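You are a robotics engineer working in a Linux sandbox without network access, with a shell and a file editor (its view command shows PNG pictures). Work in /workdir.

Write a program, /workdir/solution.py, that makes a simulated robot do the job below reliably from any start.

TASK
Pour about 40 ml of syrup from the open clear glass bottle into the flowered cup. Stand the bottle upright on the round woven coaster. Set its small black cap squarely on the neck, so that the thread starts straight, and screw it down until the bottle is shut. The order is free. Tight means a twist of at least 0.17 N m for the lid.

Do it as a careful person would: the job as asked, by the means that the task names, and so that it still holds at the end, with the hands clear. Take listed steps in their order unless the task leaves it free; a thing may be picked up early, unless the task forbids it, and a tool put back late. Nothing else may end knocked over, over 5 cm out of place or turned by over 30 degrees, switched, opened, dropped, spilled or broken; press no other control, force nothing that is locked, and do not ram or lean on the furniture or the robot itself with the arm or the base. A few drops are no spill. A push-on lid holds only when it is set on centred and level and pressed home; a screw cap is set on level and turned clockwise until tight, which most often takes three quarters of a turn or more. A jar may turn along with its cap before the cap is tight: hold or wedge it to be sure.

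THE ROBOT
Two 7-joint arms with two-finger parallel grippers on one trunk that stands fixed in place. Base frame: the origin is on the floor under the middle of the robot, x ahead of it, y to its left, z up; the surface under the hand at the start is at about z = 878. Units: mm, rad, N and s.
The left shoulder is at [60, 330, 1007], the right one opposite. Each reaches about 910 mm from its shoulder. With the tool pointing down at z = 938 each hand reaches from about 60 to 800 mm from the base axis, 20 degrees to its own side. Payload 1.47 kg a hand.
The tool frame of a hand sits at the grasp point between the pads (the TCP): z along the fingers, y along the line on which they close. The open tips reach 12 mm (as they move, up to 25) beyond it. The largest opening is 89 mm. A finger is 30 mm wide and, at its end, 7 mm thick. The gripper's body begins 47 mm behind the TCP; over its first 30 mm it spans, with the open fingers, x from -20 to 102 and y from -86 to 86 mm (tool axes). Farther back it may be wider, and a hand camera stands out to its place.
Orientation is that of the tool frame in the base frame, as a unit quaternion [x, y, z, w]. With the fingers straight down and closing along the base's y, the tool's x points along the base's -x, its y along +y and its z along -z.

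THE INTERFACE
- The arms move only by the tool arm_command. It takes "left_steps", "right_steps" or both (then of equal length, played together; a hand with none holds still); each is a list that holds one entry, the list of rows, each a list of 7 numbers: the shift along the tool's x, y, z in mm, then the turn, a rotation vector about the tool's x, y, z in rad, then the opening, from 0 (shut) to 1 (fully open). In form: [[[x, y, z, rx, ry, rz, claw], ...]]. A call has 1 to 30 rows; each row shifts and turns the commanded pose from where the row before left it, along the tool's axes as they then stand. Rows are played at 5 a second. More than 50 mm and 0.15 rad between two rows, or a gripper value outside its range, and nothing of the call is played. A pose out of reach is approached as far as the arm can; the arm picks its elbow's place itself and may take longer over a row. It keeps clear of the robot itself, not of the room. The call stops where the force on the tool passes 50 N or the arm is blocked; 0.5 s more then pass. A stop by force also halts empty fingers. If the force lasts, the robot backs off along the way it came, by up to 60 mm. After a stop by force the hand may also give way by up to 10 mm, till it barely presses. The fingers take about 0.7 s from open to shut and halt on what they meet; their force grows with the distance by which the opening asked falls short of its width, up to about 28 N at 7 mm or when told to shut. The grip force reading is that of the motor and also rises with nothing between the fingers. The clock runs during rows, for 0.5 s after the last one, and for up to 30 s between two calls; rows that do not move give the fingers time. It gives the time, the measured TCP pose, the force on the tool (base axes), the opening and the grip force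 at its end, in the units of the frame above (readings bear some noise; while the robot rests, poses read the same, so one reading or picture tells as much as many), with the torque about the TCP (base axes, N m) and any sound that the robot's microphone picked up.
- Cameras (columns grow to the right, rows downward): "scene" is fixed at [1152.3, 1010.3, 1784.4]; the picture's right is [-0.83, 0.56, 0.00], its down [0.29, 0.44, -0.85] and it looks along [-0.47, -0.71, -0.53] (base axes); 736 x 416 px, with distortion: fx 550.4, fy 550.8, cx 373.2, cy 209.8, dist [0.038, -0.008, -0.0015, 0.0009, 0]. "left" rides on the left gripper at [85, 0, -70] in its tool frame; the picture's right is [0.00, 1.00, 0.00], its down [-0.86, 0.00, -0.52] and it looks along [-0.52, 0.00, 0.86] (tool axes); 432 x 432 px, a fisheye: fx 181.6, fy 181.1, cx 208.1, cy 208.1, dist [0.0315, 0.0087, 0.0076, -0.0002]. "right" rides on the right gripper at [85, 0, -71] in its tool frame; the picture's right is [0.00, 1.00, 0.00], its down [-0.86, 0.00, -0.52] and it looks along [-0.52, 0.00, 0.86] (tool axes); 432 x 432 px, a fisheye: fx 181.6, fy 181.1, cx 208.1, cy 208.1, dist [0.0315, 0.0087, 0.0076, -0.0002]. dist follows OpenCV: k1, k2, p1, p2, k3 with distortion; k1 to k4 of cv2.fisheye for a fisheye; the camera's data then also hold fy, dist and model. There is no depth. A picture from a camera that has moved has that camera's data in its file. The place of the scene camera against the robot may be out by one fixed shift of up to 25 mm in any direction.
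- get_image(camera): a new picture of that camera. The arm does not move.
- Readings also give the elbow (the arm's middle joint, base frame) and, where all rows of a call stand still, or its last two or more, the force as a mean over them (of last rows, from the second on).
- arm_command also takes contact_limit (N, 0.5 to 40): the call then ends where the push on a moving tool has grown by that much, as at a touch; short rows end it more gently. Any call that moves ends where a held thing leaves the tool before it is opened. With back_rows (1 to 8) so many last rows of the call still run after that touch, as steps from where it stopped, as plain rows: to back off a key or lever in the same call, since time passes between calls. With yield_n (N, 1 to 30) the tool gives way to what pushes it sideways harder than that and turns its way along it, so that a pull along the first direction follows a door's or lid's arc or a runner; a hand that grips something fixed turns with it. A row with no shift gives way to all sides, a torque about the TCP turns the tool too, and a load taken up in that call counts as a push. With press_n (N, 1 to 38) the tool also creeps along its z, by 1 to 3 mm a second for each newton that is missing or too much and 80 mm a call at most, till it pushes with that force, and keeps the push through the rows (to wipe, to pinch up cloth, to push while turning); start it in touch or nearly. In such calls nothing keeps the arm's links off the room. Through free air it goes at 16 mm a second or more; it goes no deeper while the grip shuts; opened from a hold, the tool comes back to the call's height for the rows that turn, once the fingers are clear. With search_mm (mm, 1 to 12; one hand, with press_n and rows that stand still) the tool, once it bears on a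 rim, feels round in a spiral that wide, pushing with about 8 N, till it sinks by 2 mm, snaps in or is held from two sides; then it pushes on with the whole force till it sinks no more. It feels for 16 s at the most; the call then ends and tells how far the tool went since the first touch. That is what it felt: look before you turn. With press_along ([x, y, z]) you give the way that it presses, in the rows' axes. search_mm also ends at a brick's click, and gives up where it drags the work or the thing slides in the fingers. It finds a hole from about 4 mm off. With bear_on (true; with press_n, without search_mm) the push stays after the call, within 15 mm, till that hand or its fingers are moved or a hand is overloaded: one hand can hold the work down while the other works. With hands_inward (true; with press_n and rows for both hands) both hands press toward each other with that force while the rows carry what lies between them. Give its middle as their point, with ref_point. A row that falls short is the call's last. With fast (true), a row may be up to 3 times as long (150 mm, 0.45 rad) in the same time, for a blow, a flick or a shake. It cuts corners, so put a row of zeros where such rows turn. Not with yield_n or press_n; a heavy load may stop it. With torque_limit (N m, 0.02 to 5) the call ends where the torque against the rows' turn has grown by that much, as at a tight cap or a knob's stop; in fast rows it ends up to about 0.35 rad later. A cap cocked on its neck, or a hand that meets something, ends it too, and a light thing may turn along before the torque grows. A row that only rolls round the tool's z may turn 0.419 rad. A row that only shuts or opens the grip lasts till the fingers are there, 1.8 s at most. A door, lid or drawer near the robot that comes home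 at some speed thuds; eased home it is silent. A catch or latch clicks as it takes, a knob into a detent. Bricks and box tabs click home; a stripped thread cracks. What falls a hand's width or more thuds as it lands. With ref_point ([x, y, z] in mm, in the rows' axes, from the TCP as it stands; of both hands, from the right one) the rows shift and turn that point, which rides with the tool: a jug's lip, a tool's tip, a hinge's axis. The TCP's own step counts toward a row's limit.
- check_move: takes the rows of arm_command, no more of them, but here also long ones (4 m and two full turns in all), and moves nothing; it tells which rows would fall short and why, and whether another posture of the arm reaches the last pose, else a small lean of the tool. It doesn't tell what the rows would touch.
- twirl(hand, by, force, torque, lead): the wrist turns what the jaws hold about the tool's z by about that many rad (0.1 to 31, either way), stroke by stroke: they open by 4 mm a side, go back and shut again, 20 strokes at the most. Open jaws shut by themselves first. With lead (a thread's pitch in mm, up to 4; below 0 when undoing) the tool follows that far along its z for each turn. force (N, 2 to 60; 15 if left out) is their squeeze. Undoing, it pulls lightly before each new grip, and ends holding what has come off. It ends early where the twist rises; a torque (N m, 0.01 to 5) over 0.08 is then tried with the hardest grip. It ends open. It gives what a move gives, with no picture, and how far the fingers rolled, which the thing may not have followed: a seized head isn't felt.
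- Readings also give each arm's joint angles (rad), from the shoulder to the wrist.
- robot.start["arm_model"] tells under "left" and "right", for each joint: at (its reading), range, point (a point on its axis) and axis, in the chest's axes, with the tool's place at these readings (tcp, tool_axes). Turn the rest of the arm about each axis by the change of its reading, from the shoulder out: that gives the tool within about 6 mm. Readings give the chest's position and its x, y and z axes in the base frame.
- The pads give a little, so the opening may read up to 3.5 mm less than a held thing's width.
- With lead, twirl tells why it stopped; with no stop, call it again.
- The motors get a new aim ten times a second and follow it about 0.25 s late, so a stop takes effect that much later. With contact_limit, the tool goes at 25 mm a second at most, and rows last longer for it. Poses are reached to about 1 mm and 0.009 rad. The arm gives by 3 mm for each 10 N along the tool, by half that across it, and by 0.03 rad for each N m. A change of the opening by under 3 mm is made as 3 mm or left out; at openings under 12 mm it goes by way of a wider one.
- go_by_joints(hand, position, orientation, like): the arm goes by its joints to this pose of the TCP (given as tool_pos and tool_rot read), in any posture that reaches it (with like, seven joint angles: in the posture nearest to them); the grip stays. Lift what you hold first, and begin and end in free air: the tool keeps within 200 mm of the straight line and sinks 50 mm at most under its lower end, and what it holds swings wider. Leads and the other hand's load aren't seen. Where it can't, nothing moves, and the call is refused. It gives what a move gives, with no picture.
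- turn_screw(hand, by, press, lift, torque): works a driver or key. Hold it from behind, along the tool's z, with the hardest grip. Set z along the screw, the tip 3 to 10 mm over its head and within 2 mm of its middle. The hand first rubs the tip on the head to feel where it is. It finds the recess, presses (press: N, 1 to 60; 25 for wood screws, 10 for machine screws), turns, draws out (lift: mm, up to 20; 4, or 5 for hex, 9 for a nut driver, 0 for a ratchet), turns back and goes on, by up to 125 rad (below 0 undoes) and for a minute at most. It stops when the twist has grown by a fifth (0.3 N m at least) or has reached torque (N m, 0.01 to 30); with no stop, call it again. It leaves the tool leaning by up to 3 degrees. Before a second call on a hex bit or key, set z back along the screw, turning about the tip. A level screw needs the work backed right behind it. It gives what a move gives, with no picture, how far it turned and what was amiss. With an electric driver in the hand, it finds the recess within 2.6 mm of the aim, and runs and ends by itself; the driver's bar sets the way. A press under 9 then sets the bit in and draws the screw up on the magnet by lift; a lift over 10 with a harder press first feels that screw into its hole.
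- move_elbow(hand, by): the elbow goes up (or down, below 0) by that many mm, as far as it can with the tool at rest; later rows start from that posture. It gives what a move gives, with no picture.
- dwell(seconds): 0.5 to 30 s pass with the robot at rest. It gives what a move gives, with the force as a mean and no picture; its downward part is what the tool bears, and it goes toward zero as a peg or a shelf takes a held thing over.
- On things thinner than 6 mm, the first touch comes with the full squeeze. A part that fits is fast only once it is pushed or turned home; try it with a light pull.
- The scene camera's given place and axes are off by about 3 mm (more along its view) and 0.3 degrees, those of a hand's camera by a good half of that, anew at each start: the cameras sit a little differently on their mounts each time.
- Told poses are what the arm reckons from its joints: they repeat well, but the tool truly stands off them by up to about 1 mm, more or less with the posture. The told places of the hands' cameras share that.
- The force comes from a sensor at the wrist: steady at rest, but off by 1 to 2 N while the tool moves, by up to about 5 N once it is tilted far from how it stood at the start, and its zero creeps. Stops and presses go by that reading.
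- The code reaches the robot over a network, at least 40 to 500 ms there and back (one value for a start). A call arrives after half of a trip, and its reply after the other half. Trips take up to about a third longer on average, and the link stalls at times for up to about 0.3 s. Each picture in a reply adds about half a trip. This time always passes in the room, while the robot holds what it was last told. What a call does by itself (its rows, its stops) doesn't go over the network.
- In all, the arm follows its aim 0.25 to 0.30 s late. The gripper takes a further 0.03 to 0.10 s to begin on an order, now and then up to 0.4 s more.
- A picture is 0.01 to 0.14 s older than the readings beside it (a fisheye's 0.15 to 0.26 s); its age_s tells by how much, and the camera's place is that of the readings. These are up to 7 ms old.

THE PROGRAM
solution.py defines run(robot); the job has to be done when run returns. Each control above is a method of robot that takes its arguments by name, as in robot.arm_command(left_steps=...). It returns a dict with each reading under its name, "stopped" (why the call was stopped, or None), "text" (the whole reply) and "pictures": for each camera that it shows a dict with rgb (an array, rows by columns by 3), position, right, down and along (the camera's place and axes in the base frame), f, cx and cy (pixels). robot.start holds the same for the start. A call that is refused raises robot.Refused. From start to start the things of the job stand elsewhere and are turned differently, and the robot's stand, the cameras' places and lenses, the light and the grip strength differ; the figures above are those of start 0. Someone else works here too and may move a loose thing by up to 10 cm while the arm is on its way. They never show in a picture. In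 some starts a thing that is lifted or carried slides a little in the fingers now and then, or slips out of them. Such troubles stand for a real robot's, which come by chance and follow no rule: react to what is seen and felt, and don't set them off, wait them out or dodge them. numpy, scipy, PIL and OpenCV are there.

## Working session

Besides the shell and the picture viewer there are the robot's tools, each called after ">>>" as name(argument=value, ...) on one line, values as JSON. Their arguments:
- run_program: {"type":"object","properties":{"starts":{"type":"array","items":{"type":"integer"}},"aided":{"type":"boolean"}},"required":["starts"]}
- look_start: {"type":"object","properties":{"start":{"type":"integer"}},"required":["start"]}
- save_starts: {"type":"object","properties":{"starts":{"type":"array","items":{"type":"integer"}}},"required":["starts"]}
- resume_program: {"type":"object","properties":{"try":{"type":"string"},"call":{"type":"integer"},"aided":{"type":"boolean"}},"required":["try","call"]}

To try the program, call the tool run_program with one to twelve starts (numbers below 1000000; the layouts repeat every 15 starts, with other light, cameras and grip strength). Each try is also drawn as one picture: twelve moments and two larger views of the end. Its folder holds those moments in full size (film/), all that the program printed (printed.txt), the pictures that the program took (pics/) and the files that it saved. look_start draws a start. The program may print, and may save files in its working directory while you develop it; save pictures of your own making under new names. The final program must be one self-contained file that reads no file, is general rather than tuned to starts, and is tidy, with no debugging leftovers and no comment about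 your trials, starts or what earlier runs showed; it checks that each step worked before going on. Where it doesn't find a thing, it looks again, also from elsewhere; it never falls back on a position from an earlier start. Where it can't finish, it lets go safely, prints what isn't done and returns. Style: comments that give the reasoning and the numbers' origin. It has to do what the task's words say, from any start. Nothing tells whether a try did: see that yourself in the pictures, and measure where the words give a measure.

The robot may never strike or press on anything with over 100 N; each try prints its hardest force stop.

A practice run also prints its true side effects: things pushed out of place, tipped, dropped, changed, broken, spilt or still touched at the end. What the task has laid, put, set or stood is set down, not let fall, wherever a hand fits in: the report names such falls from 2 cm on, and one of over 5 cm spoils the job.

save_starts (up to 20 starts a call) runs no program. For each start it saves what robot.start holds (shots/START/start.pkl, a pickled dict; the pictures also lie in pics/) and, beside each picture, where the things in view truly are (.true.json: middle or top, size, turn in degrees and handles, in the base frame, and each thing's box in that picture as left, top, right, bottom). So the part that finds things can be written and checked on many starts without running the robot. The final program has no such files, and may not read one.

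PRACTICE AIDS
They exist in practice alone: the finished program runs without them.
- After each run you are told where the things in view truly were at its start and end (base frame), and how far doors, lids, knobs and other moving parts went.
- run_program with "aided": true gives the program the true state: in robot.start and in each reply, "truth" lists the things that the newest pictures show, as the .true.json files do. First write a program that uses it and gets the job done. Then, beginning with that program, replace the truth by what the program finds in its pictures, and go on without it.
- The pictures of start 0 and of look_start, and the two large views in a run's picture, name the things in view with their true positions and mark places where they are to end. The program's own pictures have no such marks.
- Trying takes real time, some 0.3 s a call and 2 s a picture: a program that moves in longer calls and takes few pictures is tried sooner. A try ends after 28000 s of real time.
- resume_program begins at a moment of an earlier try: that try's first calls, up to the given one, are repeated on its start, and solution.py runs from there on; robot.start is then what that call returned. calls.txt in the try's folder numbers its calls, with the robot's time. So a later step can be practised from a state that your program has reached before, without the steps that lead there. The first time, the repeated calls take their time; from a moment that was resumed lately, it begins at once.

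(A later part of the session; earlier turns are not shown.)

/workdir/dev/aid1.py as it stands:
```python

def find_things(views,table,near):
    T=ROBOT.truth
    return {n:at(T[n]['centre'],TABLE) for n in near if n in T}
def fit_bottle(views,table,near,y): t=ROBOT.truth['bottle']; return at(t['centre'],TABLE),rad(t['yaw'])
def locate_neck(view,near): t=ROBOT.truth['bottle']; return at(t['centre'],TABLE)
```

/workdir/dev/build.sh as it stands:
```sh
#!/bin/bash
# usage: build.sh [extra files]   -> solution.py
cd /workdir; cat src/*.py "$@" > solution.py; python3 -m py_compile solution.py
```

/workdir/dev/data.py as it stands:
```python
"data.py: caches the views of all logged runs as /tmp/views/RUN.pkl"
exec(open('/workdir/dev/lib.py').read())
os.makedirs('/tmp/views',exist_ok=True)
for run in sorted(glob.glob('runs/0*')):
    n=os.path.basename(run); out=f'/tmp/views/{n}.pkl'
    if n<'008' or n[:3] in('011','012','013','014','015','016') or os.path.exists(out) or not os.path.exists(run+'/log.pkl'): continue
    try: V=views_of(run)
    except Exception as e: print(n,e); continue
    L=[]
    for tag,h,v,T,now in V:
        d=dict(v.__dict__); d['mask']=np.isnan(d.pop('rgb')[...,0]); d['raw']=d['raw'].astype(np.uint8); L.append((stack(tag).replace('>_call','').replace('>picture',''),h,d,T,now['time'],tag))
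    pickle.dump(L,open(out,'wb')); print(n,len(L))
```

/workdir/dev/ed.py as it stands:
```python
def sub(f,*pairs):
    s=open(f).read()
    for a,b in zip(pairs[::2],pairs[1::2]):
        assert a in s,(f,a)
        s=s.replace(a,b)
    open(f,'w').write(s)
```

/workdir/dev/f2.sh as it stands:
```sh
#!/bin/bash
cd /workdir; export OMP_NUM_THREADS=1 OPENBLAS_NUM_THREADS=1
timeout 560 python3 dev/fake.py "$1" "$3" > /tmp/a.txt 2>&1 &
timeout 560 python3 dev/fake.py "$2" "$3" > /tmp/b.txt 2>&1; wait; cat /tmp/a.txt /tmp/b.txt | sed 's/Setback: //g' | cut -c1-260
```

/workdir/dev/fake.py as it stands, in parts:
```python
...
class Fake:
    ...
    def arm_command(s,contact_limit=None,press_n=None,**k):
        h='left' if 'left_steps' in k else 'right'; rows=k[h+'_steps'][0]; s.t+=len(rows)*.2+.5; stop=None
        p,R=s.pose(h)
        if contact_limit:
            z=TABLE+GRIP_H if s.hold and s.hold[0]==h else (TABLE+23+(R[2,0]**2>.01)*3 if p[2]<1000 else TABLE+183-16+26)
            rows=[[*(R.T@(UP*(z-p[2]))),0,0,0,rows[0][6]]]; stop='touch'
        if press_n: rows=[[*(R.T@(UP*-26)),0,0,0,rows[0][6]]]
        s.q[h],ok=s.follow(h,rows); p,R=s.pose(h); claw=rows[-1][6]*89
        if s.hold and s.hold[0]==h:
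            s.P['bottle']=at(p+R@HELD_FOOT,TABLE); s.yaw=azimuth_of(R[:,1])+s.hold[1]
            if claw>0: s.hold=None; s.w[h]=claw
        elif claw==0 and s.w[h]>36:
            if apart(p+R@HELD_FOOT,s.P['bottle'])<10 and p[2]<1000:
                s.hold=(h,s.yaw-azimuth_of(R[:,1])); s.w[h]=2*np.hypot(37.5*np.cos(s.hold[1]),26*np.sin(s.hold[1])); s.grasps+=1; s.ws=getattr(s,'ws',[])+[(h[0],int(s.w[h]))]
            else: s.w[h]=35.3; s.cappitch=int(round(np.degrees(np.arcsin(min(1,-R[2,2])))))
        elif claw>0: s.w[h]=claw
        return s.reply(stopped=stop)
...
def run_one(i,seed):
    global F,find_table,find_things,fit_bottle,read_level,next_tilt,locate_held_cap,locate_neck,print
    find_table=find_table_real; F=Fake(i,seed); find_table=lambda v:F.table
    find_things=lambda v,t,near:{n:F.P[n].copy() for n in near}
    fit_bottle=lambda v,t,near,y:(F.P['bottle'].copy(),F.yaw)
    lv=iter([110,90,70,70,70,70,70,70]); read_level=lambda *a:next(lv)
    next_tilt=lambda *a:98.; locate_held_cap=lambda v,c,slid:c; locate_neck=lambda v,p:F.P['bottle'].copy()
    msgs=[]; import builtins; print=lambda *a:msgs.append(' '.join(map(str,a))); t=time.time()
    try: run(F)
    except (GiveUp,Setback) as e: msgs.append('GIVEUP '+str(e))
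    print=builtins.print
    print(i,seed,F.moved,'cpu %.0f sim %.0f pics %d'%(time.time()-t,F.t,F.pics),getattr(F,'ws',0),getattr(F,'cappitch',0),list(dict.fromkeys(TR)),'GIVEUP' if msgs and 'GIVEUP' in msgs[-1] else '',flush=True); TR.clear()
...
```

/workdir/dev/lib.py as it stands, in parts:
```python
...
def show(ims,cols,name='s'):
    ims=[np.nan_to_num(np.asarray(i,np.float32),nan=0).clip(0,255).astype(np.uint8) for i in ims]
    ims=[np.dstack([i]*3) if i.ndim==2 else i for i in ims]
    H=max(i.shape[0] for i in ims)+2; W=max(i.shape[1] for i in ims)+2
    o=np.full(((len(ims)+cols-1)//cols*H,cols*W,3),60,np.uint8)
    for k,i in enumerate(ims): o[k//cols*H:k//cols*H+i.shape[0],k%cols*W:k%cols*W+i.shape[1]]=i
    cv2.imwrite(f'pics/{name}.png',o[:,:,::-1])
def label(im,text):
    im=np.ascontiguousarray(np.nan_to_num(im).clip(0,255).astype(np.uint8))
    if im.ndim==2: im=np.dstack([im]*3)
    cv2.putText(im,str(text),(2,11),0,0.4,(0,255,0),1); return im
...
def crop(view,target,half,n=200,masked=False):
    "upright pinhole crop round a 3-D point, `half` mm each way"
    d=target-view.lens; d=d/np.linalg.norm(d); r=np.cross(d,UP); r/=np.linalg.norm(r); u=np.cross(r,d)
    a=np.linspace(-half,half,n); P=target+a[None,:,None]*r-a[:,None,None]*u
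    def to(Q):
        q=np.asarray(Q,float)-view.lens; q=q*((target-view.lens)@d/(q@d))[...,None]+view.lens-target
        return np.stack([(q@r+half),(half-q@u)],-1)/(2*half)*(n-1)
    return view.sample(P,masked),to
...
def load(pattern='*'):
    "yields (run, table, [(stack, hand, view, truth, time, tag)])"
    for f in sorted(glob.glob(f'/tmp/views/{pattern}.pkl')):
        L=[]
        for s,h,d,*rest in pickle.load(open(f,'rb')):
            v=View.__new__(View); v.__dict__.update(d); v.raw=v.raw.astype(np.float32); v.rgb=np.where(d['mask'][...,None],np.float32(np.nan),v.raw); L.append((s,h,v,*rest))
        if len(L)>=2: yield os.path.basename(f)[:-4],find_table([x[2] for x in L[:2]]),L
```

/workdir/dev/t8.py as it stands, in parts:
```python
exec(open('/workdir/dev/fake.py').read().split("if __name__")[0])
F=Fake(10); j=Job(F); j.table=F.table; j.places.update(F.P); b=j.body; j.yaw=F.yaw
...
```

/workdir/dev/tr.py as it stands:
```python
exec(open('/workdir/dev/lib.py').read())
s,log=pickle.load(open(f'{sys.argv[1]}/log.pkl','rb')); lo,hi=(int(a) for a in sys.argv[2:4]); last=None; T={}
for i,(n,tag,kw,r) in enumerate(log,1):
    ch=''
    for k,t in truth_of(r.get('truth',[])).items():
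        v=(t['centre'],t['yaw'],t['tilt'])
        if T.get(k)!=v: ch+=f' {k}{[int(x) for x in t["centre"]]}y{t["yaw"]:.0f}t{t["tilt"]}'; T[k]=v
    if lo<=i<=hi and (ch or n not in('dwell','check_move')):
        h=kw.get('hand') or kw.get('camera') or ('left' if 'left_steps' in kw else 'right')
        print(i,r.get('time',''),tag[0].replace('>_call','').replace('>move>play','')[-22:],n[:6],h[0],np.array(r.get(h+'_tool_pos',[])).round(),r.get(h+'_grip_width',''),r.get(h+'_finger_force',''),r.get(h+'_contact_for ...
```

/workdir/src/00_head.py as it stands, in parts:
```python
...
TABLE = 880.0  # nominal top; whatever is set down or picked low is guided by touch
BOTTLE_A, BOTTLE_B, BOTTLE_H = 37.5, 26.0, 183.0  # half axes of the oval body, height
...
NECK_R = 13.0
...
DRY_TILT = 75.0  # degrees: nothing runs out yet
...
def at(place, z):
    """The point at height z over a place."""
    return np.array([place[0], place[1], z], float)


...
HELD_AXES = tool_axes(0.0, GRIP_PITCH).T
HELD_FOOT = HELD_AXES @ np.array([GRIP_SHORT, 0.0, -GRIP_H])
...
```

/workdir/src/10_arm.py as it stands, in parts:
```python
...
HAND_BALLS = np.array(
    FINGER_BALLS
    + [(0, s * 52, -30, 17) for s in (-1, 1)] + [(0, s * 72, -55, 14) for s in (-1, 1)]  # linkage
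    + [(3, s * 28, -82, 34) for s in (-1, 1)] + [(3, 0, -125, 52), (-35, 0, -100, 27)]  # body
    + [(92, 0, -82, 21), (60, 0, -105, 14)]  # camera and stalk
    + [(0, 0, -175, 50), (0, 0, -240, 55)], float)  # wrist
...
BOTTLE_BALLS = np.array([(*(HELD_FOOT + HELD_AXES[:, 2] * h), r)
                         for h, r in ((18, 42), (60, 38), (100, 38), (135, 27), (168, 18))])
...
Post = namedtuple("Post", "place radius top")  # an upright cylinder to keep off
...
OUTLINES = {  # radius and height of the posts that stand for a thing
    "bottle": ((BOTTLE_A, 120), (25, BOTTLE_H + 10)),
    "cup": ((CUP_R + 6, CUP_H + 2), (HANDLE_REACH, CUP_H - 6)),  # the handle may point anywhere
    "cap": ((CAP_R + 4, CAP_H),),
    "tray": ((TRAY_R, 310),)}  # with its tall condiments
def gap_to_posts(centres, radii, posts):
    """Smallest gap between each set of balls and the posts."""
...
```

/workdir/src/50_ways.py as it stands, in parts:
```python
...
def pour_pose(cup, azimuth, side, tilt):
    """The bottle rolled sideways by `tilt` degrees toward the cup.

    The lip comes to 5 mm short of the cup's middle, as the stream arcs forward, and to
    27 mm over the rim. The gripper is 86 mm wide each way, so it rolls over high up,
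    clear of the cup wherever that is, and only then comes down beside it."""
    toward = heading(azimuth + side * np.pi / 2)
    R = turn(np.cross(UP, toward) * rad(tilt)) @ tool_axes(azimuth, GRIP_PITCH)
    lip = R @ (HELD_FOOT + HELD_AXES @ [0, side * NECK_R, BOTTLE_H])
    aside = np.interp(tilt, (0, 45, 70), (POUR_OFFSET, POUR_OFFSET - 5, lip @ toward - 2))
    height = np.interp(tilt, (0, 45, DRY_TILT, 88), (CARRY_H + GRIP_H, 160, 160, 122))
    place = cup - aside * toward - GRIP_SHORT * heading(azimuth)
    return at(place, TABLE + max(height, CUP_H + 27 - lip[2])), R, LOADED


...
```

```bash
cd /workdir && python3 - <<'E'
exec(open('dev/ed.py').read())
sub('dev/fake.py',"global F,find_table,find_things,fit_bottle,read_level,next_tilt,locate_held_cap,locate_neck,print","global F,find_table,find_things,fit_bottle,read_level,read_sag,locate_neck,print",
"next_tilt=lambda *a:98.; locate_held_cap=lambda v,c,slid:c; locate_neck","read_sag=lambda v:0.; locate_neck",
"TABLE+183-16+26)","TABLE+183+26-16*(contact_limit>5))")
E
cat > /tmp/t.py <<'E'
exec(open('/workdir/dev/lib.py').read())
cup=np.array([600.,0,TABLE]); post=[Post(cup,r,TABLE+h) for r,h in OUTLINES['cup']]
for tilt in (45,60,70,75,80,85,88,92,96,100,103.5,106):
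    p,R,_=pour_pose(cup,0.,1,tilt)
    B=p+BOTTLE_BALLS[:,:3]@R.T; H=p+HAND_BALLS[:,:3]@R.T
    lip=p+R@(HELD_FOOT+HELD_AXES@[0,NECK_R,BOTTLE_H])
    print(tilt,p.round(),lip.round(),[round(float(gap_to_posts(B[None,k:k+1],BOTTLE_BALLS[k,3],post)[0])) for k in range(5)],gap_to_posts(H[None],HAND_BALLS[:,3],post).round(), (H[:,2]-HAND_BALLS[:,3]-TABLE).min().round())
E
python3 /tmp/t.py
```

```text
45 [ 594. -145. 1040.] [ 600.  -59. 1107.] [82, 80, 89, 116, 142] [54.] 110.0
60 [ 594. -117. 1040.] [ 600.  -17. 1083.] [72, 67, 74, 95, 118] [35.] 97.0
70 [ 594. -104. 1040.] [ 600.    2. 1065.] [71, 64, 68, 84, 104] [26.] 88.0
75 [ 594. -106. 1040.] [ 600.    2. 1055.] [77, 66, 67, 79, 96] [22.] 84.0
80 [ 594. -107. 1025.] [ 600.    2. 1031.] [72, 55, 50, 59, 74] [6.] 65.0
85 [ 594. -107. 1011.] [ 600.    2. 1007.] [66, 43, 33, 39, 51] [1.] 47.0
88 [ 594. -106. 1002.] [600.   2. 993.] [63, 37, 23, 27, 37] [3.] 37.0
92 [ 594. -105. 1002.] [600.   2. 985.] [64, 37, 21, 23, 31] [6.] 35.0
96 [ 594. -104. 1002.] [600.   2. 978.] [65, 37, 19, 19, 24] [6.] 34.0
100 [ 594. -102. 1007.] [600.   2. 975.] [69, 41, 22, 19, 22] [8.] 37.0
103.5 [ 594. -100. 1013.] [600.   2. 975.] [74, 46, 27, 22, 23] [11.] 42.0
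106 [ 594.  -98. 1017.] [600.   2. 975.] [77, 49, 30, 24, 24] [13.] 46.0
```

```bash
cd /workdir && python3 - <<'E'
exec(open('dev/ed.py').read())
sub('src/50_ways.py',"(0, 45, DRY_TILT, 88)","(0, 45, DRY_TILT, 92)",
"""The lip comes to 5 mm short of the cup's middle, as the stream arcs forward, and to
    27 mm over the rim.""","""The lip comes over the cup's middle, as the slow stream falls plumb, and down to
    27 mm over the rim.""","lip @ toward - 2))","lip @ toward))")
E
python3 /tmp/t.py; dev/f2.sh 'range(0,15,2)' 'range(1,15,2)' '[0]'
```

```text
45 [ 594. -145. 1040.] [ 600.  -59. 1107.] [82, 80, 89, 116, 142] [54.] 110.0
60 [ 594. -118. 1040.] [ 600.  -18. 1083.] [73, 68, 74, 96, 118] [35.] 97.0
70 [ 594. -106. 1040.] [ 600.    0. 1065.] [73, 65, 69, 84, 104] [26.] 88.0
75 [ 594. -108. 1040.] [ 600.    0. 1055.] [78, 67, 67, 79, 96] [22.] 84.0
80 [ 594. -109. 1029.] [ 600.    0. 1035.] [75, 59, 54, 63, 77] [10.] 69.0
85 [ 594. -109. 1018.] [ 600.    0. 1014.] [72, 50, 40, 46, 58] [3.] 54.0
88 [ 594. -108. 1011.] [ 600.    0. 1002.] [70, 45, 32, 36, 46] [5.] 46.0
92 [ 594. -107. 1002.] [600.   0. 985.] [66, 38, 21, 23, 31] [8.] 35.0
96 [ 594. -106. 1002.] [600.   0. 978.] [67, 38, 20, 19, 24] [7.] 34.0
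100 [ 594. -104. 1007.] [600.   0. 975.] [70, 42, 22, 19, 22] [9.] 37.0
103.5 [ 594. -102. 1013.] [600.   0. 975.] [75, 47, 27, 22, 23] [12.] 42.0
106 [ 594. -100. 1017.] [600.   0. 975.] [79, 50, 30, 24, 24] [14.] 46.0
0 0 None cpu 13 sim 270 pics 27 [('l', 52), ('l', 52), ('l', 52), ('l', 52), ('l', 52)] 90 [] 
2 0 None cpu 26 sim 284 pics 32 [('r', 53), ('l', 52), ('l', 52), ('l', 52), ('l', 52), ('l', 52)] 90 [] 
4 0 None cpu 26 sim 308 pics 32 [('l', 73), ('l', 52), ('l', 52), ('l', 52), ('l', 52), ('l', 52)] 90 [] 
6 0 None cpu 14 sim 254 pics 27 [('l', 52), ('l', 52), ('l', 52), ('l', 52), ('l', 52)] 90 [] 
8 0 None cpu 28 sim 297 pics 32 [('r', 64), ('l', 52), ('l', 52), ('l', 52), ('l', 52), ('l', 52)] 90 [] 
10 0 None cpu 27 sim 280 pics 32 [('r', 52), ('l', 52), ('l', 52), ('l', 52), ('l', 52), ('l', 52)] 75 [] 
12 0 None cpu 26 sim 292 pics 32 [('r', 53), ('l', 52), ('l', 52), ('l', 52), ('l', 52), ('l', 52)] 90 [] 
14 0 None cpu 31 sim 298 pics 32 [('r', 53), ('l', 52), ('l', 52), ('l', 52), ('l', 52), ('l', 52)] 90 [] 
1 0 None cpu 15 sim 260 pics 27 [('l', 52), ('l', 52), ('l', 52), ('l', 52), ('l', 52)] 90 [] 
3 0 None cpu 30 sim 303 pics 32 [('r', 52), ('l', 52), ('l', 52), ('l', 52), ('l', 52), ('l', 52)] 90 [] 
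5 0 None cpu 29 sim 311 pics 32 [('r', 58), ('l', 52), ('l', 52), ('l', 52), ('l', 52), ('l', 52)] 75 [] 
7 0 None cpu 30 sim 299 pics 32 [('r', 52), ('l', 52), ('l', 52), ('l', 52), ('l', 52), ('l', 52)] 90 [] 
9 0 None cpu 27 sim 309 pics 32 [('r', 64), ('l', 52), ('l', 52), ('l', 52), ('l', 52), ('l', 52)] 75 [] 
11 0 None cpu 13 sim 275 pics 27 [('l', 52), ('l', 52), ('l', 52), ('l', 52), ('l', 52)] 90 [] 
13 0 None cpu 13 sim 253 pics 27 [('l', 52), ('l', 52), ('l', 52), ('l', 52), ('l', 52)] 90 [] 
```

```bash
cd /workdir && python3 - <<'E'
exec(open('dev/ed.py').read())
sub('src/50_ways.py',"(0, 45, DRY_TILT, 92)","(0, 45, 80, 93)")
E
python3 /tmp/t.py; dev/build.sh dev/logger.py dev/aid1.py
```

```text
45 [ 594. -145. 1040.] [ 600.  -59. 1107.] [82, 80, 89, 116, 142] [54.] 110.0
60 [ 594. -118. 1040.] [ 600.  -18. 1083.] [73, 68, 74, 96, 118] [35.] 97.0
70 [ 594. -106. 1040.] [ 600.    0. 1065.] [73, 65, 69, 84, 104] [26.] 88.0
75 [ 594. -108. 1040.] [ 600.    0. 1055.] [78, 67, 67, 79, 96] [22.] 84.0
80 [ 594. -109. 1040.] [ 600.    0. 1046.] [83, 69, 65, 74, 88] [20.] 80.0
85 [ 594. -109. 1025.] [ 600.    0. 1022.] [77, 57, 48, 54, 65] [7.] 62.0
88 [ 594. -108. 1017.] [ 600.    0. 1007.] [73, 50, 38, 42, 52] [5.] 52.0
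92 [ 594. -107. 1005.] [600.   0. 988.] [68, 41, 24, 26, 34] [8.] 38.0
96 [ 594. -106. 1002.] [600.   0. 978.] [67, 38, 20, 19, 24] [7.] 34.0
100 [ 594. -104. 1007.] [600.   0. 975.] [70, 42, 22, 19, 22] [9.] 37.0
103.5 [ 594. -102. 1013.] [600.   0. 975.] [75, 47, 27, 22, 23] [12.] 42.0
106 [ 594. -100. 1017.] [600.   0. 975.] [79, 50, 30, 24, 24] [14.] 46.0
```

>>> run_program(starts=[16,19], aided=true)

```text
start 16: the program ran to its end; ended at 361 s after 192 calls; force stops 0; side effects: none; picture: runs/018_start16/film.png
truly, at the start (base frame, mm): syrup bottle middle [497.0, -187.0, 971.0], turned -42.0 degrees; floral cup middle [685.0, -104.0, 914.0], turned 57.0 degrees; woven coaster middle [415.0, 110.0, 883.0], turned -76.0 degrees
truly, at the end (base frame, mm): syrup bottle middle [416.0, 106.0, 977.0], turned -61.0 degrees; floral cup middle [685.0, -104.0, 914.0], turned 57.0 degrees; woven coaster middle [415.0, 110.0, 883.0], turned -76.0 degrees; lid middle [416.0, 106.0, 1061.0], turned 7.0 degrees
truly, parts that move: salt mill top turns from 0 (shut) to 360 (open) degrees: 0 at the start, 0 to 0 on the way, 0 at the end
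0.0 ml poured 109.1 None 0.0
12.3 ml poured 96.8 94.74983109290521 1.2
28.7 ml poured 80.4 96.52546018433884 1.66
46.2 ml poured 63.0 97.21153489283961 1.09
  152 298.4 cap>screw_cap twirl the twist at the wrist rose to the torque asked for {'fingers rolled': 4.398, 'strokes': 4} 
  157 None stand_on_coaster>look>take_vantage>go_to_one_of>begin>in_reach check_move None {} right hand would fall short: row 2 (row 2: the arm would meet the other arm; short by 22.0 mm and 0.332 rad; no clear posture reaches the last pose from here; it does with the tool turned by [0.227, 0
  160 None stand_on_coaster>look>take_vantage>go_to_one_of>begin>in_reach check_move None {} right hand would fall short: row 2 (row 2: the arm would meet the other arm; short by 57.0 mm and 0.0 rad; no clear posture reaches the last pose from here; it does with the tool turned by [0.227, 0.1
  162 None stand_on_coaster>look>take_vantage>go_to_one_of>begin>begin>in_reach check_move None {} right hand would fall short: row 2 (row 2: the arm would meet the other arm; short by 57.0 mm and 0.0 rad; no clear posture reaches the last pose from here; it does with the tool turned by [0.227, 0.1
calls 191 time 361.0

start 19: the program ran to its end; ended at 393 s after 214 calls; force stops 0; side effects: none; picture: runs/018_start19/film.png
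truly, at the start (base frame, mm): syrup bottle middle [832.0, 92.0, 971.0], turned -126.0 degrees; floral cup middle [575.0, 110.0, 914.0], turned 125.0 degrees; woven coaster middle [374.0, 65.0, 883.0], turned -99.0 degrees; lid middle [530.0, 0.0, 891.0], turned -90.0 degrees
truly, at the end (base frame, mm): syrup bottle middle [375.0, 65.0, 977.0], turned -92.0 degrees; floral cup middle [575.0, 110.0, 914.0], turned 125.0 degrees; woven coaster middle [374.0, 65.0, 883.0], turned -99.0 degrees; lid middle [375.0, 66.0, 1061.0], turned -19.0 degrees
truly, parts that move: salt mill top turns from 0 (shut) to 360 (open) degrees: 0 at the start, 0 to 0 on the way, 0 at the end; turntable turns from 0 (shut) to 360 (open) degrees: 0 at the start, 0 to 0 on the way, 0 at the end
0.0 ml poured 87.0 None 0.0
18.9 ml poured 68.1 97.66377930933587 1.04
32.3 ml poured 54.7 98.7195860103508 1.2
52.6 ml poured 34.4 99.53775046575949 0.4
  184 349.1 cap>screw_cap twirl the twist at the wrist rose to the torque asked for {'fingers rolled': 4.241, 'strokes': 4} 
calls 214 time 393.0
```

```bash
cd /workdir && cat dev/e4.py dev/e5.py dev/e6.py dev/t3.py dev/t4.py; for r in 005 006 007 009; do echo == $r; head -c 2500 runs/${r}_*/printed.txt; done; python3 dev/tr.py runs/018_start16 40 112 | cut -c1-200
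```

```text
def run(robot):
    b=Bot(robot)
    try:
        D=np.radians
        def tr(cam,name):
            r=b.call('get_image',camera=cam); t=truth(r,name); print('   truth',name,t and (t['centre'],t['yaw'],t['tilt'],t['foot_top_z'])); return t
        bt=truth(robot.start,'syrup bottle'); c=np.array(bt['centre']); az=D(bt['yaw'])
        co=np.array(truth(robot.start,'woven coaster')['centre']); cap=np.array(truth(robot.start,'lid')['centre'])
        h='left'; P=D(30); k=b.kin[h]
        R=side_rot(az,P); u=hv(az)
        g=np.array([c[0],c[1],970.])-5*u
        b.joints('right',np.array([300,-560,1250.]),side_rot(0,np.pi/2))
        pre=g-u*110+UP*30
        Q,ok=bik(k,pre+UP*80,R,[[0.9,0,0,2.14,2.82,0.03,0.32]],margin=0.2)
        b.joints(h,pre+UP*80,R,Q[0])
        b.move(h,[(pre,R),(g-u*60,R),(g,R)],step=25)
        b.grip(h,0)
        a=D(-85); R2=side_rot(a,P); g2=np.array([co[0],co[1],976.])-5*hv(a)
        b.move(h,[(g+UP*40,R),(g2+UP*34,R2),(g2+UP*8,R2)],step=25,turn=0.08)
        b.move(h,[(g2-UP*6,R2)],step=2,contact_limit=3)
        bt=tr(h,'syrup bottle')
        h='right'; Rd=side_rot(D(60),np.pi/2); k=b.kin[h]
        top=np.array([cap[0],cap[1],1000.])
        Q,ok=bik(k,top+UP*150,Rd,[[0.2,0.3,0,1.2,0,1,-2]]); b.joints(h,top+UP*150,Rd,Q[0])
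        b.move(h,[(top,Rd)]); b.pic(h)
        b.move(h,[(top-UP*60,Rd)],claw=0.75); b.pic(h)
        b.move(h,[(top-UP*92,Rd)],step=10,contact_limit=4); b.pic(h)
        b.grip(h,0); 
        b.move(h,[(top,Rd)],step=20); tr(h,'lid')
        n=np.array([bt['centre'][0],bt['centre'][1],1069.])
        Rd=side_rot(D(90),np.pi/2)
        b.move(h,[(top+UP*130,Rd),(n+UP*60,Rd)]); tr(h,'lid'); b.pic('scene')
        b.move(h,[(n+UP*36,Rd)],step=10); tr(h,'lid')
        print('calls so far',len(b.log))
        r=b.move(h,[(n+UP*5,Rd)],step=1.5,contact_limit=3); tr(h,'lid')
        r=b.call('arm_command',right_steps=[[[0,0,0,0,0,0,0]]*5],press_n=5); print(r['text']); tr(h,'lid')
        for i in range(3):
            r=b.call('twirl',hand=h,by=4.0,force=15,torque=0.25,lead=3); print([l for l in r['text'].split('\n') if not l.startswith(('chest','left_j','left_e','right_e'))]); tr(h,'lid')
        b.pic('scene')
    finally:
        b.save()

def run(robot):
    b=Bot(robot); print(robot.start.keys())
    try:
        D=np.radians
        def tr(cam,name):
            r=b.call('get_image',camera=cam); t=truth(r,name); print('   truth',name,t and (t['centre'],t['yaw'],t['tilt'],t['foot_top_z'])); return t
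        def show(r): print({k:v for k,v in r.items() if k not in ('text','truth','pictures') and not k.startswith(('chest','left_j','left_e','right_e','left_tool'))})
        h='right'; p,R=b.pose(h)
        n=np.array([515,23.5,1069.])
        Rd=side_rot(D(90),np.pi/2)
        r=b.move(h,[(p+UP*125,R),(n+UP*56,Rd)],step=15,turn=0.06); tr(h,'lid')
        if r['stopped']: return
        b.move(h,[(n+UP*36,Rd)],step=10); tr(h,'lid')
        r=b.move(h,[(n+UP*2,Rd)],step=1.5,contact_limit=3); tr(h,'lid')
        r=b.call('arm_command',right_steps=[[[0,0,0,0,0,0,0]]*5],press_n=5); show(r); tr(h,'lid')
        for i in range(3):
            r=b.call('twirl',hand=h,by=3.0,force=15,torque=0.25,lead=3); show(r); tr(h,'lid')
        b.pic('scene')
    finally:
        b.save()

def run(robot):
    b=Bot(robot)
    try:
        D=np.radians
        def tr(cam,name):
            r=b.call('get_image',camera=cam); t=truth(r,name); t2=truth(r,'syrup bottle'); print('   truth',name,t and (t['centre'],t['yaw'],t['tilt'],t['foot_top_z']),t2 and (t2['centre'],t2['yaw'])); return t
        def show(r): print({k:v for k,v in r.items() if k not in ('text','truth','pictures') and not k.startswith(('chest','left_j','left_e','right_e','left_tool','left_f','left_c'))})
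        h='right'; p,R=b.pose(h)
        n=np.array([515,24,1069.])
        Rd=side_rot(D(120),np.pi/2)
        b.grip(h,0.62)
        b.move(h,[(n+UP*40,Rd),(n+UP*8,Rd)],step=10); tr(h,'lid')
        for i in range(6):
            r=b.call('twirl',hand=h,by=2.0,force=15,torque=0.25,lead=3); show(r); tr(h,'lid')
            if r['stopped']: break
        b.grip(h,0)
        for i in range(3):
            r=b.call('arm_command',right_steps=[[[0,0,0,0,0,0.03,0]]*10],torque_limit=0.3); show(r); tr(h,'lid')
        b.grip(h,0.62); tr(h,'lid')
    finally:
        b.save()
import sys; sys.path.insert(0,'/workdir/dev')
from geo import *
from base import *
def unroll(pic,c,yaw,a,b,back,z0=-5,z1=60,res=0.125):
    t=np.radians(np.linspace(-80,80,200)); z=np.arange(z1,z0,-res)
    x=(a if back else -a)*np.cos(t); y=-b*np.sin(t)
    P=np.array(c)+x[None,:,None]*hv(yaw)+y[None,:,None]*hv(yaw+np.pi/2)+z[:,None,None]*UP
    uv=project(pic,P).astype(np.float32)
    im=cv2.remap(pic['rgb'],uv[...,0],uv[...,1],cv2.INTER_CUBIC)[:,:,::-1]
    im=(255*(im/255.)**0.7).astype(np.uint8).copy()
    for zz in range(0,z1,5):
        yy=int((z1-zz)/res); cv2.line(im,(0,yy),(8,yy),(0,255,0),1); cv2.line(im,(95,yy),(105,yy),(0,255,0),1); cv2.putText(im,str(zz),(9,yy+4),0,0.35,(0,255,0),1)
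    return im
if __name__=='__main__':
  out=[]
  for f,c,yaw in (('runs/004_start6/pics/008_left.png',[494,-184,880],-52),('runs/004_start6/pics/151_left.png',[779,284,994-91.3],-60),('runs/002_start13/pics/018_right.png',[681,-244,880],3),('runs/002_start13/pics/011_right.png',[681,-244,880],3)):
    pic=loadpic(f)
    out+=[unroll(pic,c,np.radians(yaw),36,24.5,bk) for bk in (0,1)]
  cv2.imwrite('pics/s.png',np.hstack(out))
import sys; sys.path.insert(0,'/workdir/dev')
from geo import *
from base import *
st,log=pickle.load(open('runs/002_start13/log.pkl','rb'))
pic=loadpic('runs/002_start13/pics/019_left.png')
R=Rot.from_quat([-0.022, 0.866, 0.014, 0.499]).as_matrix(); p=np.array([675.1,-244.6,968.9])
res=0.5
im=warp(pic,p+R@[-130,0,60],R@[0,0,-res],R@[res,0,0],800,560)[:,:,::-1]
im=(255*(im/255.)**0.55).astype(np.uint8).copy()
for z in range(50,-340,-25):
    u=int((60-z)/res); cv2.line(im,(u,0),(u,560),(0,160,0),1); cv2.putText(im,str(z),(u,12),0,0.35,(0,255,0),1)
for x in range(-125,150,25):
    v=int((x+130)/res); cv2.line(im,(0,v),(800,v),(0,160,0),1); cv2.putText(im,str(x),(0,v),0,0.35,(0,255,0),1)
a=im
# table edge and chairs, seen from the low camera
outs=[a]
for s in (1,4):
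    pic=loadpic(f'shots/{s}/pics/000_scene.png')
pic=loadpic('runs/002_start13/pics/006_right.png')
im=face(pic,[681,-244],w=140,res=0.375)
outs.append(im)
cv2.imwrite('pics/s.png',np.hstack(outs))
# plan views of the table
tiles=[]
for s in (0,15,1,16):
    pic=loadpic(f'shots/{s}/pics/000_scene.png')
    tiles.append(warp(pic,[1300,650,900],[0,-3,0],[-3,0,0],433,380)[:,:,::-1])
cv2.imwrite('pics/s2.png',np.hstack(tiles))
== 005
t=6.1 joints right at [ 300.1 -560.2 1250. ] q [-1.19 -0.32  0.3   1.5   0.1   1.94  2.27] like None None
t=10.6 joints left at [ 423.   -93.3 1079.6] q [ 1.69 -0.12 -0.66  2.05  2.32 -0.21  0.81] like [ 1.7  -0.12 -0.68  2.03  2.41 -0.21  0.71] None
t=13.4 left at [ 490.6 -180.7  970.3] err [-0.32 -0.64  0.3 ] rot [ 0.11  0.14 -0.03] q [ 1.02  0.37 -0.1   1.74  2.68  0.02  0.51] F [0.4, 2.5, -0.9] w 88.8
grip left 0 52.4 28.0 [0.3, 2.6, -0.6] None
t=18.8 left at [515.3  29.3 984. ] err [0.74 0.32 0.  ] rot [ 0.05 -0.14 -0.05] q [-0.07  0.08  0.37  2.18  1.32  0.94  1.07] F [1.8, 2.3, -3.3] w 52.4
STOP stopped in row 6 (left hand): the force on the tool changed by as much as was asked; the commanded pose now lies on the row's line, as far along as the tool got
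t=20.8 left at [514.6  28.5 976.2] err [ 0.04 -0.48  6.2 ] rot [ 0.12 -0.06 -0.09] q [-0.07  0.09  0.37  2.19  1.33  0.93  1.05] F [1.7, 2.3, -3.3] w 52.4
   truth syrup bottle ([515.0, 23.0, 978.0], -85.0, 0, [886.0, 1069.0])
t=23.4 joints right at [ 579.9 -199.3 1149.7] q [-2.11 -0.88  1.33  1.07  1.01  2.06  1.83] like [-0.14  1.61  2.96  1.18 -2.01  2.81 -2.97] None
t=25.0 right at [ 581.  -201.  1001.1] err [ 1.  -1.   1.1] rot [ 0.07 -0.36  0.  ] q [-1.86 -1.12  1.33  1.61  1.1   1.76  1.67] F [0.0, 0.0, 0.1] w 88.8
t=26.6 right at [ 579.6 -200.2  939.8] err [-0.4 -0.2 -0.2] rot [-0.26 -0.02 -0.1 ] q [-1.82 -1.18  1.41  1.73  1.16  1.66  1.64] F [-0.1, 0.0, 0.1] w 66.9
t=29.0 right at [ 580.1 -200.3  907.9] err [ 0.1 -0.3 -0.1] rot [-0.26 -0.02 -0.1 ] q [-1.81 -1.23  1.45  1.77  1.21  1.62  1.63] F [-0.2, 0.1, -0.1] w 66.9
grip right 0 35.3 27.8 [0.3, 0.3, 1.7] None
t=32.6 right at [ 580.4 -200.  1000.2] err [0.4 0.  0.2] rot [ 0.2   0.11 -0.1 ] q [-1.86 -1.11  1.34  1.6   1.1   1.77  1.67] F [-0.1, 0.0, -0.4] w 35.3
   truth lid ([581.0, -200.0, 983.0], -90.0, 0, [972.0, 994.0])
STOP stopped in row 8 (right hand): the held thing left the tool; the commanded pose is now the measured one
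t=35.2 right at [ 554.6 -115.2 1129.3] err [  39.6 -138.2    0.3] rot [-0.65 -0.32  0.08] q [-1.88 -0.9   1.35  1.17  0.97  1.98  1.45] F [0.2, -0.7, 0.3] w 0.0
   truth lid ([388.0, -274.0, 898.0], -177.0, 91, [873.0, 923.0])
t=39.6 right at [ 515.4   23.4 1104.8] err [ 0.4  0.4 -0.2] rot [-0.24 -0.08  0.16] q [-1.77 -0.95  1.43  1.04  1.07  1.97  1.75] F [0.0, -0.2, -0.1] w 0.0
   truth lid ([526.0, -262.0, 898.0], 6.0, 90, [873.0, 923.0])
calls so far 22
STOP stopped in row 11 (right hand): the force on the t== 006
dict_keys(['stopped', 'text', 'time', 'left_tool_pos', 'left_tool_rot', 'left_contact_force', 'left_wrist_torque', 'left_grip_width', 'left_finger_force', 'left_joint angles', 'left_elbow', 'right_tool_pos', 'right_tool_rot', 'right_contact_force', 'right_wrist_torque', 'right_grip_width', 'right_finger_force', 'right_joint angles', 'right_elbow', "right joints allow a turn about the tool's z of", 'chest position', 'chest axes', 'truth', 'pictures', 'arm_model'])
t=38.4 right at [ 513.1   22.4 1123.8] err [-1.9 -1.1 -1.2] rot [-0.32 -0.32  0.16] q [-1.81 -0.93  1.43  0.96  1.07  2.02  1.77] F [0.1, 0.0, -0.1] w 35.3
   truth lid ([513.0, 24.0, 1094.0], -64.0, 0, [1083.0, 1105.0])
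t=40.0 right at [ 514.5   23.6 1109. ] err [-0.5  0.1  4. ] rot [-0.   -0.    0.16] q [-1.78 -0.97  1.39  1.02  1.11  2.    1.74] F [-1.8, 0.4, 8.4] w 35.3
   truth lid ([515.0, 25.0, 1080.0], -64.0, 0, [1069.0, 1091.0])
STOP stopped in row 4 (right hand): the force on the tool changed by as much as was asked; the commanded pose now lies on the row's line, as far along as the tool got
t=41.8 right at [ 514.3   23.6 1108.3] err [-0.7  0.1 37.3] rot [-0.   -0.16  0.16] q [-1.77 -0.97  1.39  1.03  1.1   2.    1.74] F [-0.1, 0.1, 0.3] w 35.3
   truth lid ([515.0, 25.0, 1079.0], -64.0, 4, [1066.0, 1091.0])
{'stopped': None, 'time': 44.0, 'left_contact_force': [1.6, 2.2, -4.3], 'left_mean force': [1.83, 2.15, -4.03], 'left_wrist_torque': [-0.15, 0.08, -0.21], 'left_grip_width': 52.4, 'left_finger_force': 27.4, 'right_tool_pos': [514.6, 23.7, 1107.8], 'right_tool_rot': [0.708, -0.706, 0.001, 0.002], 'right_contact_force': [-0.2, 0.1, 4.4], 'right_mean force': [-0.29, 0.1, 3.74], 'right_wrist_torque': [-0.03, -0.02, 0.0], 'right_grip_width': 35.3, 'right_finger_force': 27.8, 'right_joint angles': [-1.784, -0.972, 1.393, 1.021, 1.105, 2.005, 1.744], "right joints allow a turn about the tool's z of": [1.222, -5.061]}
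   truth lid ([515.0, 25.0, 1079.0], -64.0, 4, [1066.0, 1091.0])
{'stopped': 'the grip shut on nothing', 'time': 62.5, 'left_contact_force': [2.2, 2.0, -1.3], 'left_mean force': [1.54, 1.73, 2.55], 'left_wrist_torque': [-0.3, 0.1, -0.23], 'left_grip_width': 52.4, 'left_finger_force': 27.5, 'right_tool_pos': [514.4, 22.6, 1099.9], 'right_tool_rot': [0.985, -0.174, -0.003, 0.0], 'right_contact_force': [-0.2, 0.0, 0.4], 'right_mean force': [0.2, 0.25, 1.38], 'right_wrist_torque': [0.04, 0.0, 0.0], 'right_grip_width': 0.0, 'right_finger_force': 22.0, 'right_joint angles': [-1.744, == 007
grip right 0.62 55.7 0.1 [0.2, -0.3, 0.1] None
t=69.0 right at [ 514.4   22.7 1077.1] err [-0.6 -1.3  0.1] rot [-0.   -0.   -0.26] q [-1.68 -0.87  1.57  1.19  0.9   1.81  1.24] F [0.1, -0.2, -0.3] w 55.7
   truth lid ([516.0, 24.0, 1063.0], 125.0, 0, [1052.0, 1074.0]) ([515.0, 23.0, 978.0], -85.0)
{'stopped': 'the twist at the wrist rose to the torque asked for', 'time': 91.6, 'left_mean force': [1.53, 2.27, -3.65], 'left_wrist_torque': [-0.24, 0.12, -0.21], 'left_grip_width': 52.4, 'right_tool_pos': [515.9, 23.5, 1076.7], 'right_tool_rot': [-0.697, 0.717, -0.002, -0.001], 'right_contact_force': [0.0, -0.1, 0.1], 'right_mean force': [0.05, -0.09, 0.1], 'right_wrist_torque': [0.03, -0.01, -0.01], 'right_grip_width': 53.2, 'right_finger_force': 0.1, 'right_joint angles': [-1.686, -0.902, 1.538, 1.176, 0.944, 1.836, 1.782], 'fingers rolled': 1.082, 'strokes': 3}
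   truth lid ([516.0, 23.0, 1062.0], 33.0, 0, [1051.0, 1073.0]) ([515.0, 23.0, 978.0], -85.0)
grip right 0 35.3 27.5 [-0.2, -0.2, 0.4] None
{'stopped': 'stopped in row 3 (right hand): the torque grew by the amount asked; the commanded pose is now the measured one', 'time': 95.2, 'left_wrist_torque': [-0.24, 0.15, -0.03], 'left_grip_width': 52.4, 'right_tool_pos': [515.9, 23.6, 1076.6], 'right_tool_rot': [-0.687, 0.727, -0.001, -0.001], 'right_contact_force': [-0.1, -0.1, 0.2], 'right_wrist_torque': [0.05, 0.01, -0.18], 'right_grip_width': 35.3, 'right_finger_force': 28.1, 'right_joint angles': [-1.689, -0.904, 1.536, 1.173, 0.948, 1.84, 1.808], "right joints allow a turn about the tool's z of": [1.222, -5.236], 'stopped in row 3 (right hand)': 'the torque grew by the amount asked; the commanded pose is now the measured one'}
   truth lid ([516.0, 23.0, 1062.0], 31.0, 0, [1051.0, 1073.0]) ([516.0, 23.0, 978.0], -85.0)
{'stopped': 'stopped in row 4 (right hand): the torque grew by the amount asked; the commanded pose is now the measured one', 'time': 96.9, 'left_wrist_torque': [-0.27, 0.16, -0.02], 'left_grip_width': 52.4, 'right_tool_pos': [515.7, 24.2, 1076.5], 'right_tool_rot': [-0.671, 0.742, -0.002, -0.001], 'right_contact_force': [-0.6, -0.2, 0.2], 'right_wrist_torque': [0.05, 0.02, -0.22], 'right_grip_width': 35.3, 'right_finger_force': 28.0, 'right_joint angles': [-1.688, -0.908, 1.532, 1.173, 0.953, 1.841, 1.852], "right joints allow a turn about the tool's z of": [1.222, -5.236], 'stopped in row 4 (right hand)': 'the torque grew by the amount asked; the commanded pose is now the measured one'}== 009
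gauge [0.43, 1.51, -3.46] [-0.24, 0.01, -0.08] 51.5 {'name': 'syrup bottle', 'centre': [586.0, 78.0, 997.0], 'size': [75.0, 52.0, 183.0], 'yaw': -48.0, 'tilt': 25, 'foot_top_z': [896.0, 1098.0]}
gauge [0.41, 1.39, -3.36] [-0.23, 0.03, -0.08] 51.5 {'name': 'syrup bottle', 'centre': [584.0, 80.0, 994.0], 'size': [75.0, 52.0, 183.0], 'yaw': -49.0, 'tilt': 23, 'foot_top_z': [893.0, 1094.0]}
gauge [0.37, 1.53, -3.38] [-0.24, 0.02, -0.07] 51.5 {'name': 'syrup bottle', 'centre': [582.0, 87.0, 983.0], 'size': [75.0, 52.0, 183.0], 'yaw': -49.0, 'tilt': 20, 'foot_top_z': [883.0, 1083.0]}
gauge [0.3, 1.46, -3.25] [-0.25, 0.0, -0.07] 51.5 {'name': 'syrup bottle', 'centre': [580.0, 90.0, 979.0], 'size': [75.0, 52.0, 183.0], 'yaw': -49.0, 'tilt': 20, 'foot_top_z': [879.0, 1080.0]}
gauge [0.23, 1.69, -1.93] [-0.17, -0.06, -0.04] 51.2 {'name': 'syrup bottle', 'centre': [578.0, 92.0, 975.0], 'size': [75.0, 52.0, 183.0], 'yaw': -49.0, 'tilt': 19, 'foot_top_z': [875.0, 1075.0]}
gauge [-1.2, -0.84, 8.69] [-0.36, 0.09, -0.04] 51.2 {'name': 'syrup bottle', 'centre': [577.0, 95.0, 975.0], 'size': [75.0, 52.0, 183.0], 'yaw': -50.0, 'tilt': 15, 'foot_top_z': [876.0, 1074.0]}
  121 246.1 cap>stand_for_capping>set_down>lower>play arm_command stopped in row 3 (left hand): the force on the tool changed by as much as was asked; the commanded pose now lies on the row's line, as far along as the tool got {"left joints allow a turn about the tool's z of": [5.411, -1.92], 'stopped in row 3 (left hand)': "the force on the tool changed by as much as was asked; the commanded pose now lies on the row's line, as far along as the tool got"} 
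  137 272.0 cap>pick_cap>lower>play arm_command stopped in row 14 (right hand): the force on the tool changed by as much as was asked; the commanded pose now lies on the row's line, as far along as the tool got {"right joints allow a turn about the tool's z of": [1.222, -5.411], 'stopped in row 14 (right hand)': "the force on the tool changed by as much as was asked; the commanded pose now lies on the row's line, as far along as the tool got"} 
held cap [ 0.   0.  26.5] [ 0.67 -0.43 24.6 ] {'name': 'lid', 'centre': [580.0, -201.0, 952.0], 'size': [36.0, 36.0, 22.0], 'yaw': -90.0, 'tilt': 0, 'foot_top_z': [941.0, 963.0]}
held cap [ 0.   0.  26.5] [ 0.45  0.63 20.4 ] {'name': 'lid', 'centre': [446.0, -59.0, 1111.0], 'size': [36.0, 36.0, 22.0], 'yaw': -90.0, 'tilt': 1, 'foot_top_z': [1100.0, 1123.0]}
neck [445.61 -57.58 880.  ] {'name': 'syrup bottle', 'centre'40 59.0 ottle>carry>lift>carry arm_co l [ 493. -183.  999.] 52.5 27.3 [0.3, 0.4, -3.0]   bottle[497, -186, 1015]y-42t0
41 60.2 tle>carry>lift>picture dwell r [ 380. -400. 1251.] 88.9 0.1 [-0.2, -0.1, 0.2]   bottle[497, -186, 1016]y-42t0
42  tle>carry>lift>picture get_im l []     
43 65.4 our>bring_bottle>carry arm_co l [ 694.   29. 1000.] 52.5 27.9 [0.3, 0.1, -3.0]   bottle[700, 28, 1016]y-10t0
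44 70.1 ur>set_down>lower>play arm_co l [695.  29. 955.] 52.5 28.3 [0.1, 0.4, -2.5] STOP  bottle[700, 28, 972]y-9t0
45  _one_of>begin>in_reach check_ r []      bottle[701, 28, 972]y-9t0
46 73.9 e_vantage>go_to_one_of arm_co r [ 571. -220. 1125.] 88.9 0.0 [0.2, 0.0, 0.0]   bottle[700, 29, 972]y-9t0
48  r>look>observe>picture get_im r []     
49 76.7 pour>regrip>grip>play arm_co l [695.  29. 955.] 88.9 0.0 [0.3, 0.2, -0.1]   bottle[700, 29, 971]y-9t0
50 78.0 pour>regrip>close_in arm_co l [643.  37. 995.] 88.9 0.0 [0.8, 0.1, -0.5]  
52  ose_in>observe>picture get_im l []     
53 81.0 >regrip>shut_on_bottle arm_co l [694.  31. 956.] 88.9 0.0 [0.3, 0.7, -0.1]  
54 82.5 ut_on_bottle>grip>play arm_co l [693.  30. 956.] 52.5 27.4 [0.2, 0.2, 0.1]  
55 83.8 pulse>carry>lift>carry arm_co l [693.  30. 998.] 52.5 27.1 [0.2, -0.1, -2.9]   bottle[701, 30, 1014]y-9t0
56 85.0 lse>carry>lift>picture dwell r [ 571. -220. 1125.] 88.9 0.1 [0.3, 0.0, -0.1]   bottle[701, 30, 1015]y-9t0
57  lse>carry>lift>picture get_im l []     
58 89.8 pour>pulse>carry arm_co l [ 687.  -13. 1040.] 52.5 26.8 [0.4, 0.4, -2.8]   bottle[692, -30, 1044]y-10t75
59 91.0 >pulse>observe>picture dwell r [ 571. -220. 1125.] 88.9 0.1 [0.3, 0.1, 0.0]   bottle[691, -30, 1044]y-10t75
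60  >pulse>observe>picture get_im r []     
61 94.2 pour>pulse arm_co l [ 687.  -14. 1002.] 52.5 27.2 [0.2, 0.4, -2.5]   bottle[692, -31, 1001]y-10t95
63 101.0 pour>pulse arm_co l [ 686.  -14. 1040.] 52.5 27.1 [0.2, 0.4, -2.5]   bottle[691, -30, 1044]y-10t75
64 105.5 pour>pulse>carry arm_co l [ 694.   28. 1001.] 52.5 26.9 [0.1, 0.3, -2.7]   bottle[702, 26, 1016]y-9t0
65 110.2 ur>set_down>lower>play arm_co l [695.  28. 956.] 52.5 26.7 [0.1, 0.2, -0.1] STOP  bottle[702, 27, 972]y-9t0
66 111.5 pour>regrip>grip>play arm_co l [695.  28. 956.] 88.9 0.1 [0.2, 0.4, 0.2]   bottle[702, 27, 971]y-9t0
67 112.9 pour>regrip>close_in arm_co l [643.  36. 995.] 88.9 0.0 [0.4, 0.2, -0.1]  
69  ose_in>observe>picture get_im l []     
70 116.0 >regrip>shut_on_bottle arm_co l [696.  28. 954.] 88.9 0.1 [0.1, -0.1, -0.1]  
71 117.9 ut_on_bottle>grip>play arm_co l [696.  28. 955.] 52.5 27.4 [0.3, 0.2, 0.3]   bottle[702, 28, 971]y-9t0
72 119.2 pulse>carry>lift>carry arm_co l [ 696.   28. 1000.] 52.5 27.4 [0.4, 0.3, -2.8]   bottle[703, 28, 1017]y-9t0
73 120.4 lse>carry>lift>picture dwell r [ 571. -220. 1125.] 88.9 0.1 [-0.2, 0.0, 0.3]   bottle[703, 28, 1016]y-9t0
74  lse>carry>lift>picture get_im l []     
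75 125.2 pour>pulse>carry arm_co l [ 687.  -14. 1040.] 52.5 27.7 [0.3, 0.5, -2.3]   bottle[691, -31, 1044]y-10t75
76 126.4 >pulse>observe>picture dwell r [ 571. -220. 1125.] 88.9 0.0 [0.0, -0.1, 0.3]   bottle[690, -30, 1044]y-10t75
77  >pulse>observe>picture get_im r []     
78 129.6 pour>pulse arm_co l [ 687.  -15. 1003.] 52.5 27.8 [0.2, 0.6, -2.4]   bottle[690, -32, 1001]y-10t96
79 134.3 pour>pulse dwell r [ 571. -220. 1125.] 88.9 0.1 [0.1, -0.1, 0.3]   bottle[690, -33, 1001]y-10t96
80 136.4 pour>pulse arm_co l [ 686.  -14. 1039.] 52.5 28.0 [0.2, 0.3, -2.3]   bottle[690, -30, 1044]y-10t75
81 141.3 pour>pulse>carry arm_co l [ 695.   29. 1000.] 52.5 28.0 [0.3, 0.4, -2.4]   bottle[701, 28, 1017]y-9t1
82 146.2 ur>set_down>lower>play arm_co l [694.  29. 955.] 52.5 28.5 [0.4, 0.3, 0.3] STOP  bottle[701, 28, 972]y-9t0
83 147.5 pour>regrip>grip>play arm_co l [694.  29. 955.] 88.9 0.1 [0.3, 0.5, 0.1]   bottle[701, 29, 971]y-9t0
84 148.9 pour>regrip>close_in arm_co l [644.  38. 996.] 88.9 0.1 [-0.1, 0.3, 0.1]  
86  ose_in>observe>picture get_im l []     
87 152.1 >regrip>shut_on_bottle arm_co l [695.  30. 954.] 88.9 0.0 [0.2, 0.7, 0.0]  
88 153.9 ut_on_bottle>grip>play arm_co l [695.  30. 954.] 52.5 28.0 [0.1, 0.3, 0.2]  
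89 155.5 pulse>carry>lift>carry arm_co l [ 694.   30. 1000.] 52.5 27.5 [0.1, 0.6, -2.8]   bottle[700, 28, 1017]y-9t0
90 156.7 lse>carry>lift>picture dwell r [ 571. -220. 1125.] 88.9 0.1 [0.3, 0.0, 0.3]   bottle[701, 29, 1017]y-9t0
91  lse>carry>lift>picture get_im l []     
92 161.5 pour>pulse>carry arm_co l [ 688.  -14. 1040.] 52.5 27.6 [0.2, 0.4, -2.5]   bottle[691, -31, 1045]y-10t75
93 162.6 >pulse>observe>picture dwell r [ 571. -220. 1125.] 88.9 0.0 [0.2, -0.1, 0.3]   bottle[691, -31, 1044]y-10t75
94  >pulse>observe>picture get_im r []     
95 165.9 pour>pulse arm_co l [ 686.  -15. 1003.] 52.5 28.1 [0.2, 0.4, -2.2]   bottle[690, -32, 1000]y-10t97
97 172.7 pour>pulse arm_co l [ 687.  -14. 1039.] 52.5 27.8 [0.0, 0.3, -2.5]   bottle[691, -31, 1043]y-9t75
98 177.2 pour>pulse>carry arm_co l [ 694.   28. 1001.] 52.5 28.4 [0.3, 0.5, -2.0]   bottle[701, 27, 1018]y-9t0
99 182.1 ur>set_down>lower>play arm_co l [694.  28. 955.] 52.5 28.3 [0.4, 0.2, -0.1] STOP  bottle[700, 27, 972]y-9t0
100 183.4 pour>regrip>grip>play arm_co l [694.  28. 955.] 88.9 0.1 [0.0, 0.3, 0.1]   bottle[700, 27, 971]y-9t0
101 184.7 pour>regrip>close_in arm_co l [642.  38. 994.] 88.9 0.1 [0.1, 0.1, 0.1]  
103  ose_in>observe>picture get_im l []     
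104 188.5 >regrip>shut_on_bottle arm_co l [694.  28. 955.] 88.9 0.0 [0.0, 0.4, 0.2]  
105 191.1 ut_on_bottle>grip>play arm_co l [694.  28. 955.] 52.5 28.6 [0.0, 0.4, -0.1]   bottle[701, 27, 972]y-9t0
106 192.8 recover>grip>play arm_co r [ 570. -221. 1126.] 88.9 0.0 [-0.1, 0.1, -0.1]  
108 195.7 e_vantage>go_to_one_of arm_co r [ 556. -219. 1057.] 88.9 0.0 [0.2, 0.1, 0.0]  
110  p>look>observe>picture get_im r []     
112 199.9 ttle>park>go_to_one_of arm_co r [ 380. -401. 1249.] 88.9 0.0 [0.0, 0.3, 0.4]   bottle[700, 26, 972]y-9t0
```

```bash
cd /workdir && python3 dev/data.py; cat > /tmp/t.py <<'E'
exec(open('/workdir/dev/lib.py').read())
ims=[]
for run,table,L in load('018*'):
    for s,h,v,T,t,tag in L:
        if h=='right' and ('pulse' in s or 'cap>look' in s):
            c=at(T['cup']['centre'],TABLE+50); im,to=crop(v,c,70,260); ims.append(label(im,f'{run[-2:]} {t} d{np.linalg.norm(v.lens-c):.0f} e{np.degrees(np.arcsin((v.lens-c)[2]/np.linalg.norm(v.lens-c))):.0f}'))
show(ims,5)
E
python3 /tmp/t.py
```

```text
017_start16 20
017_start19 20
018_start16 30
018_start19 35
```

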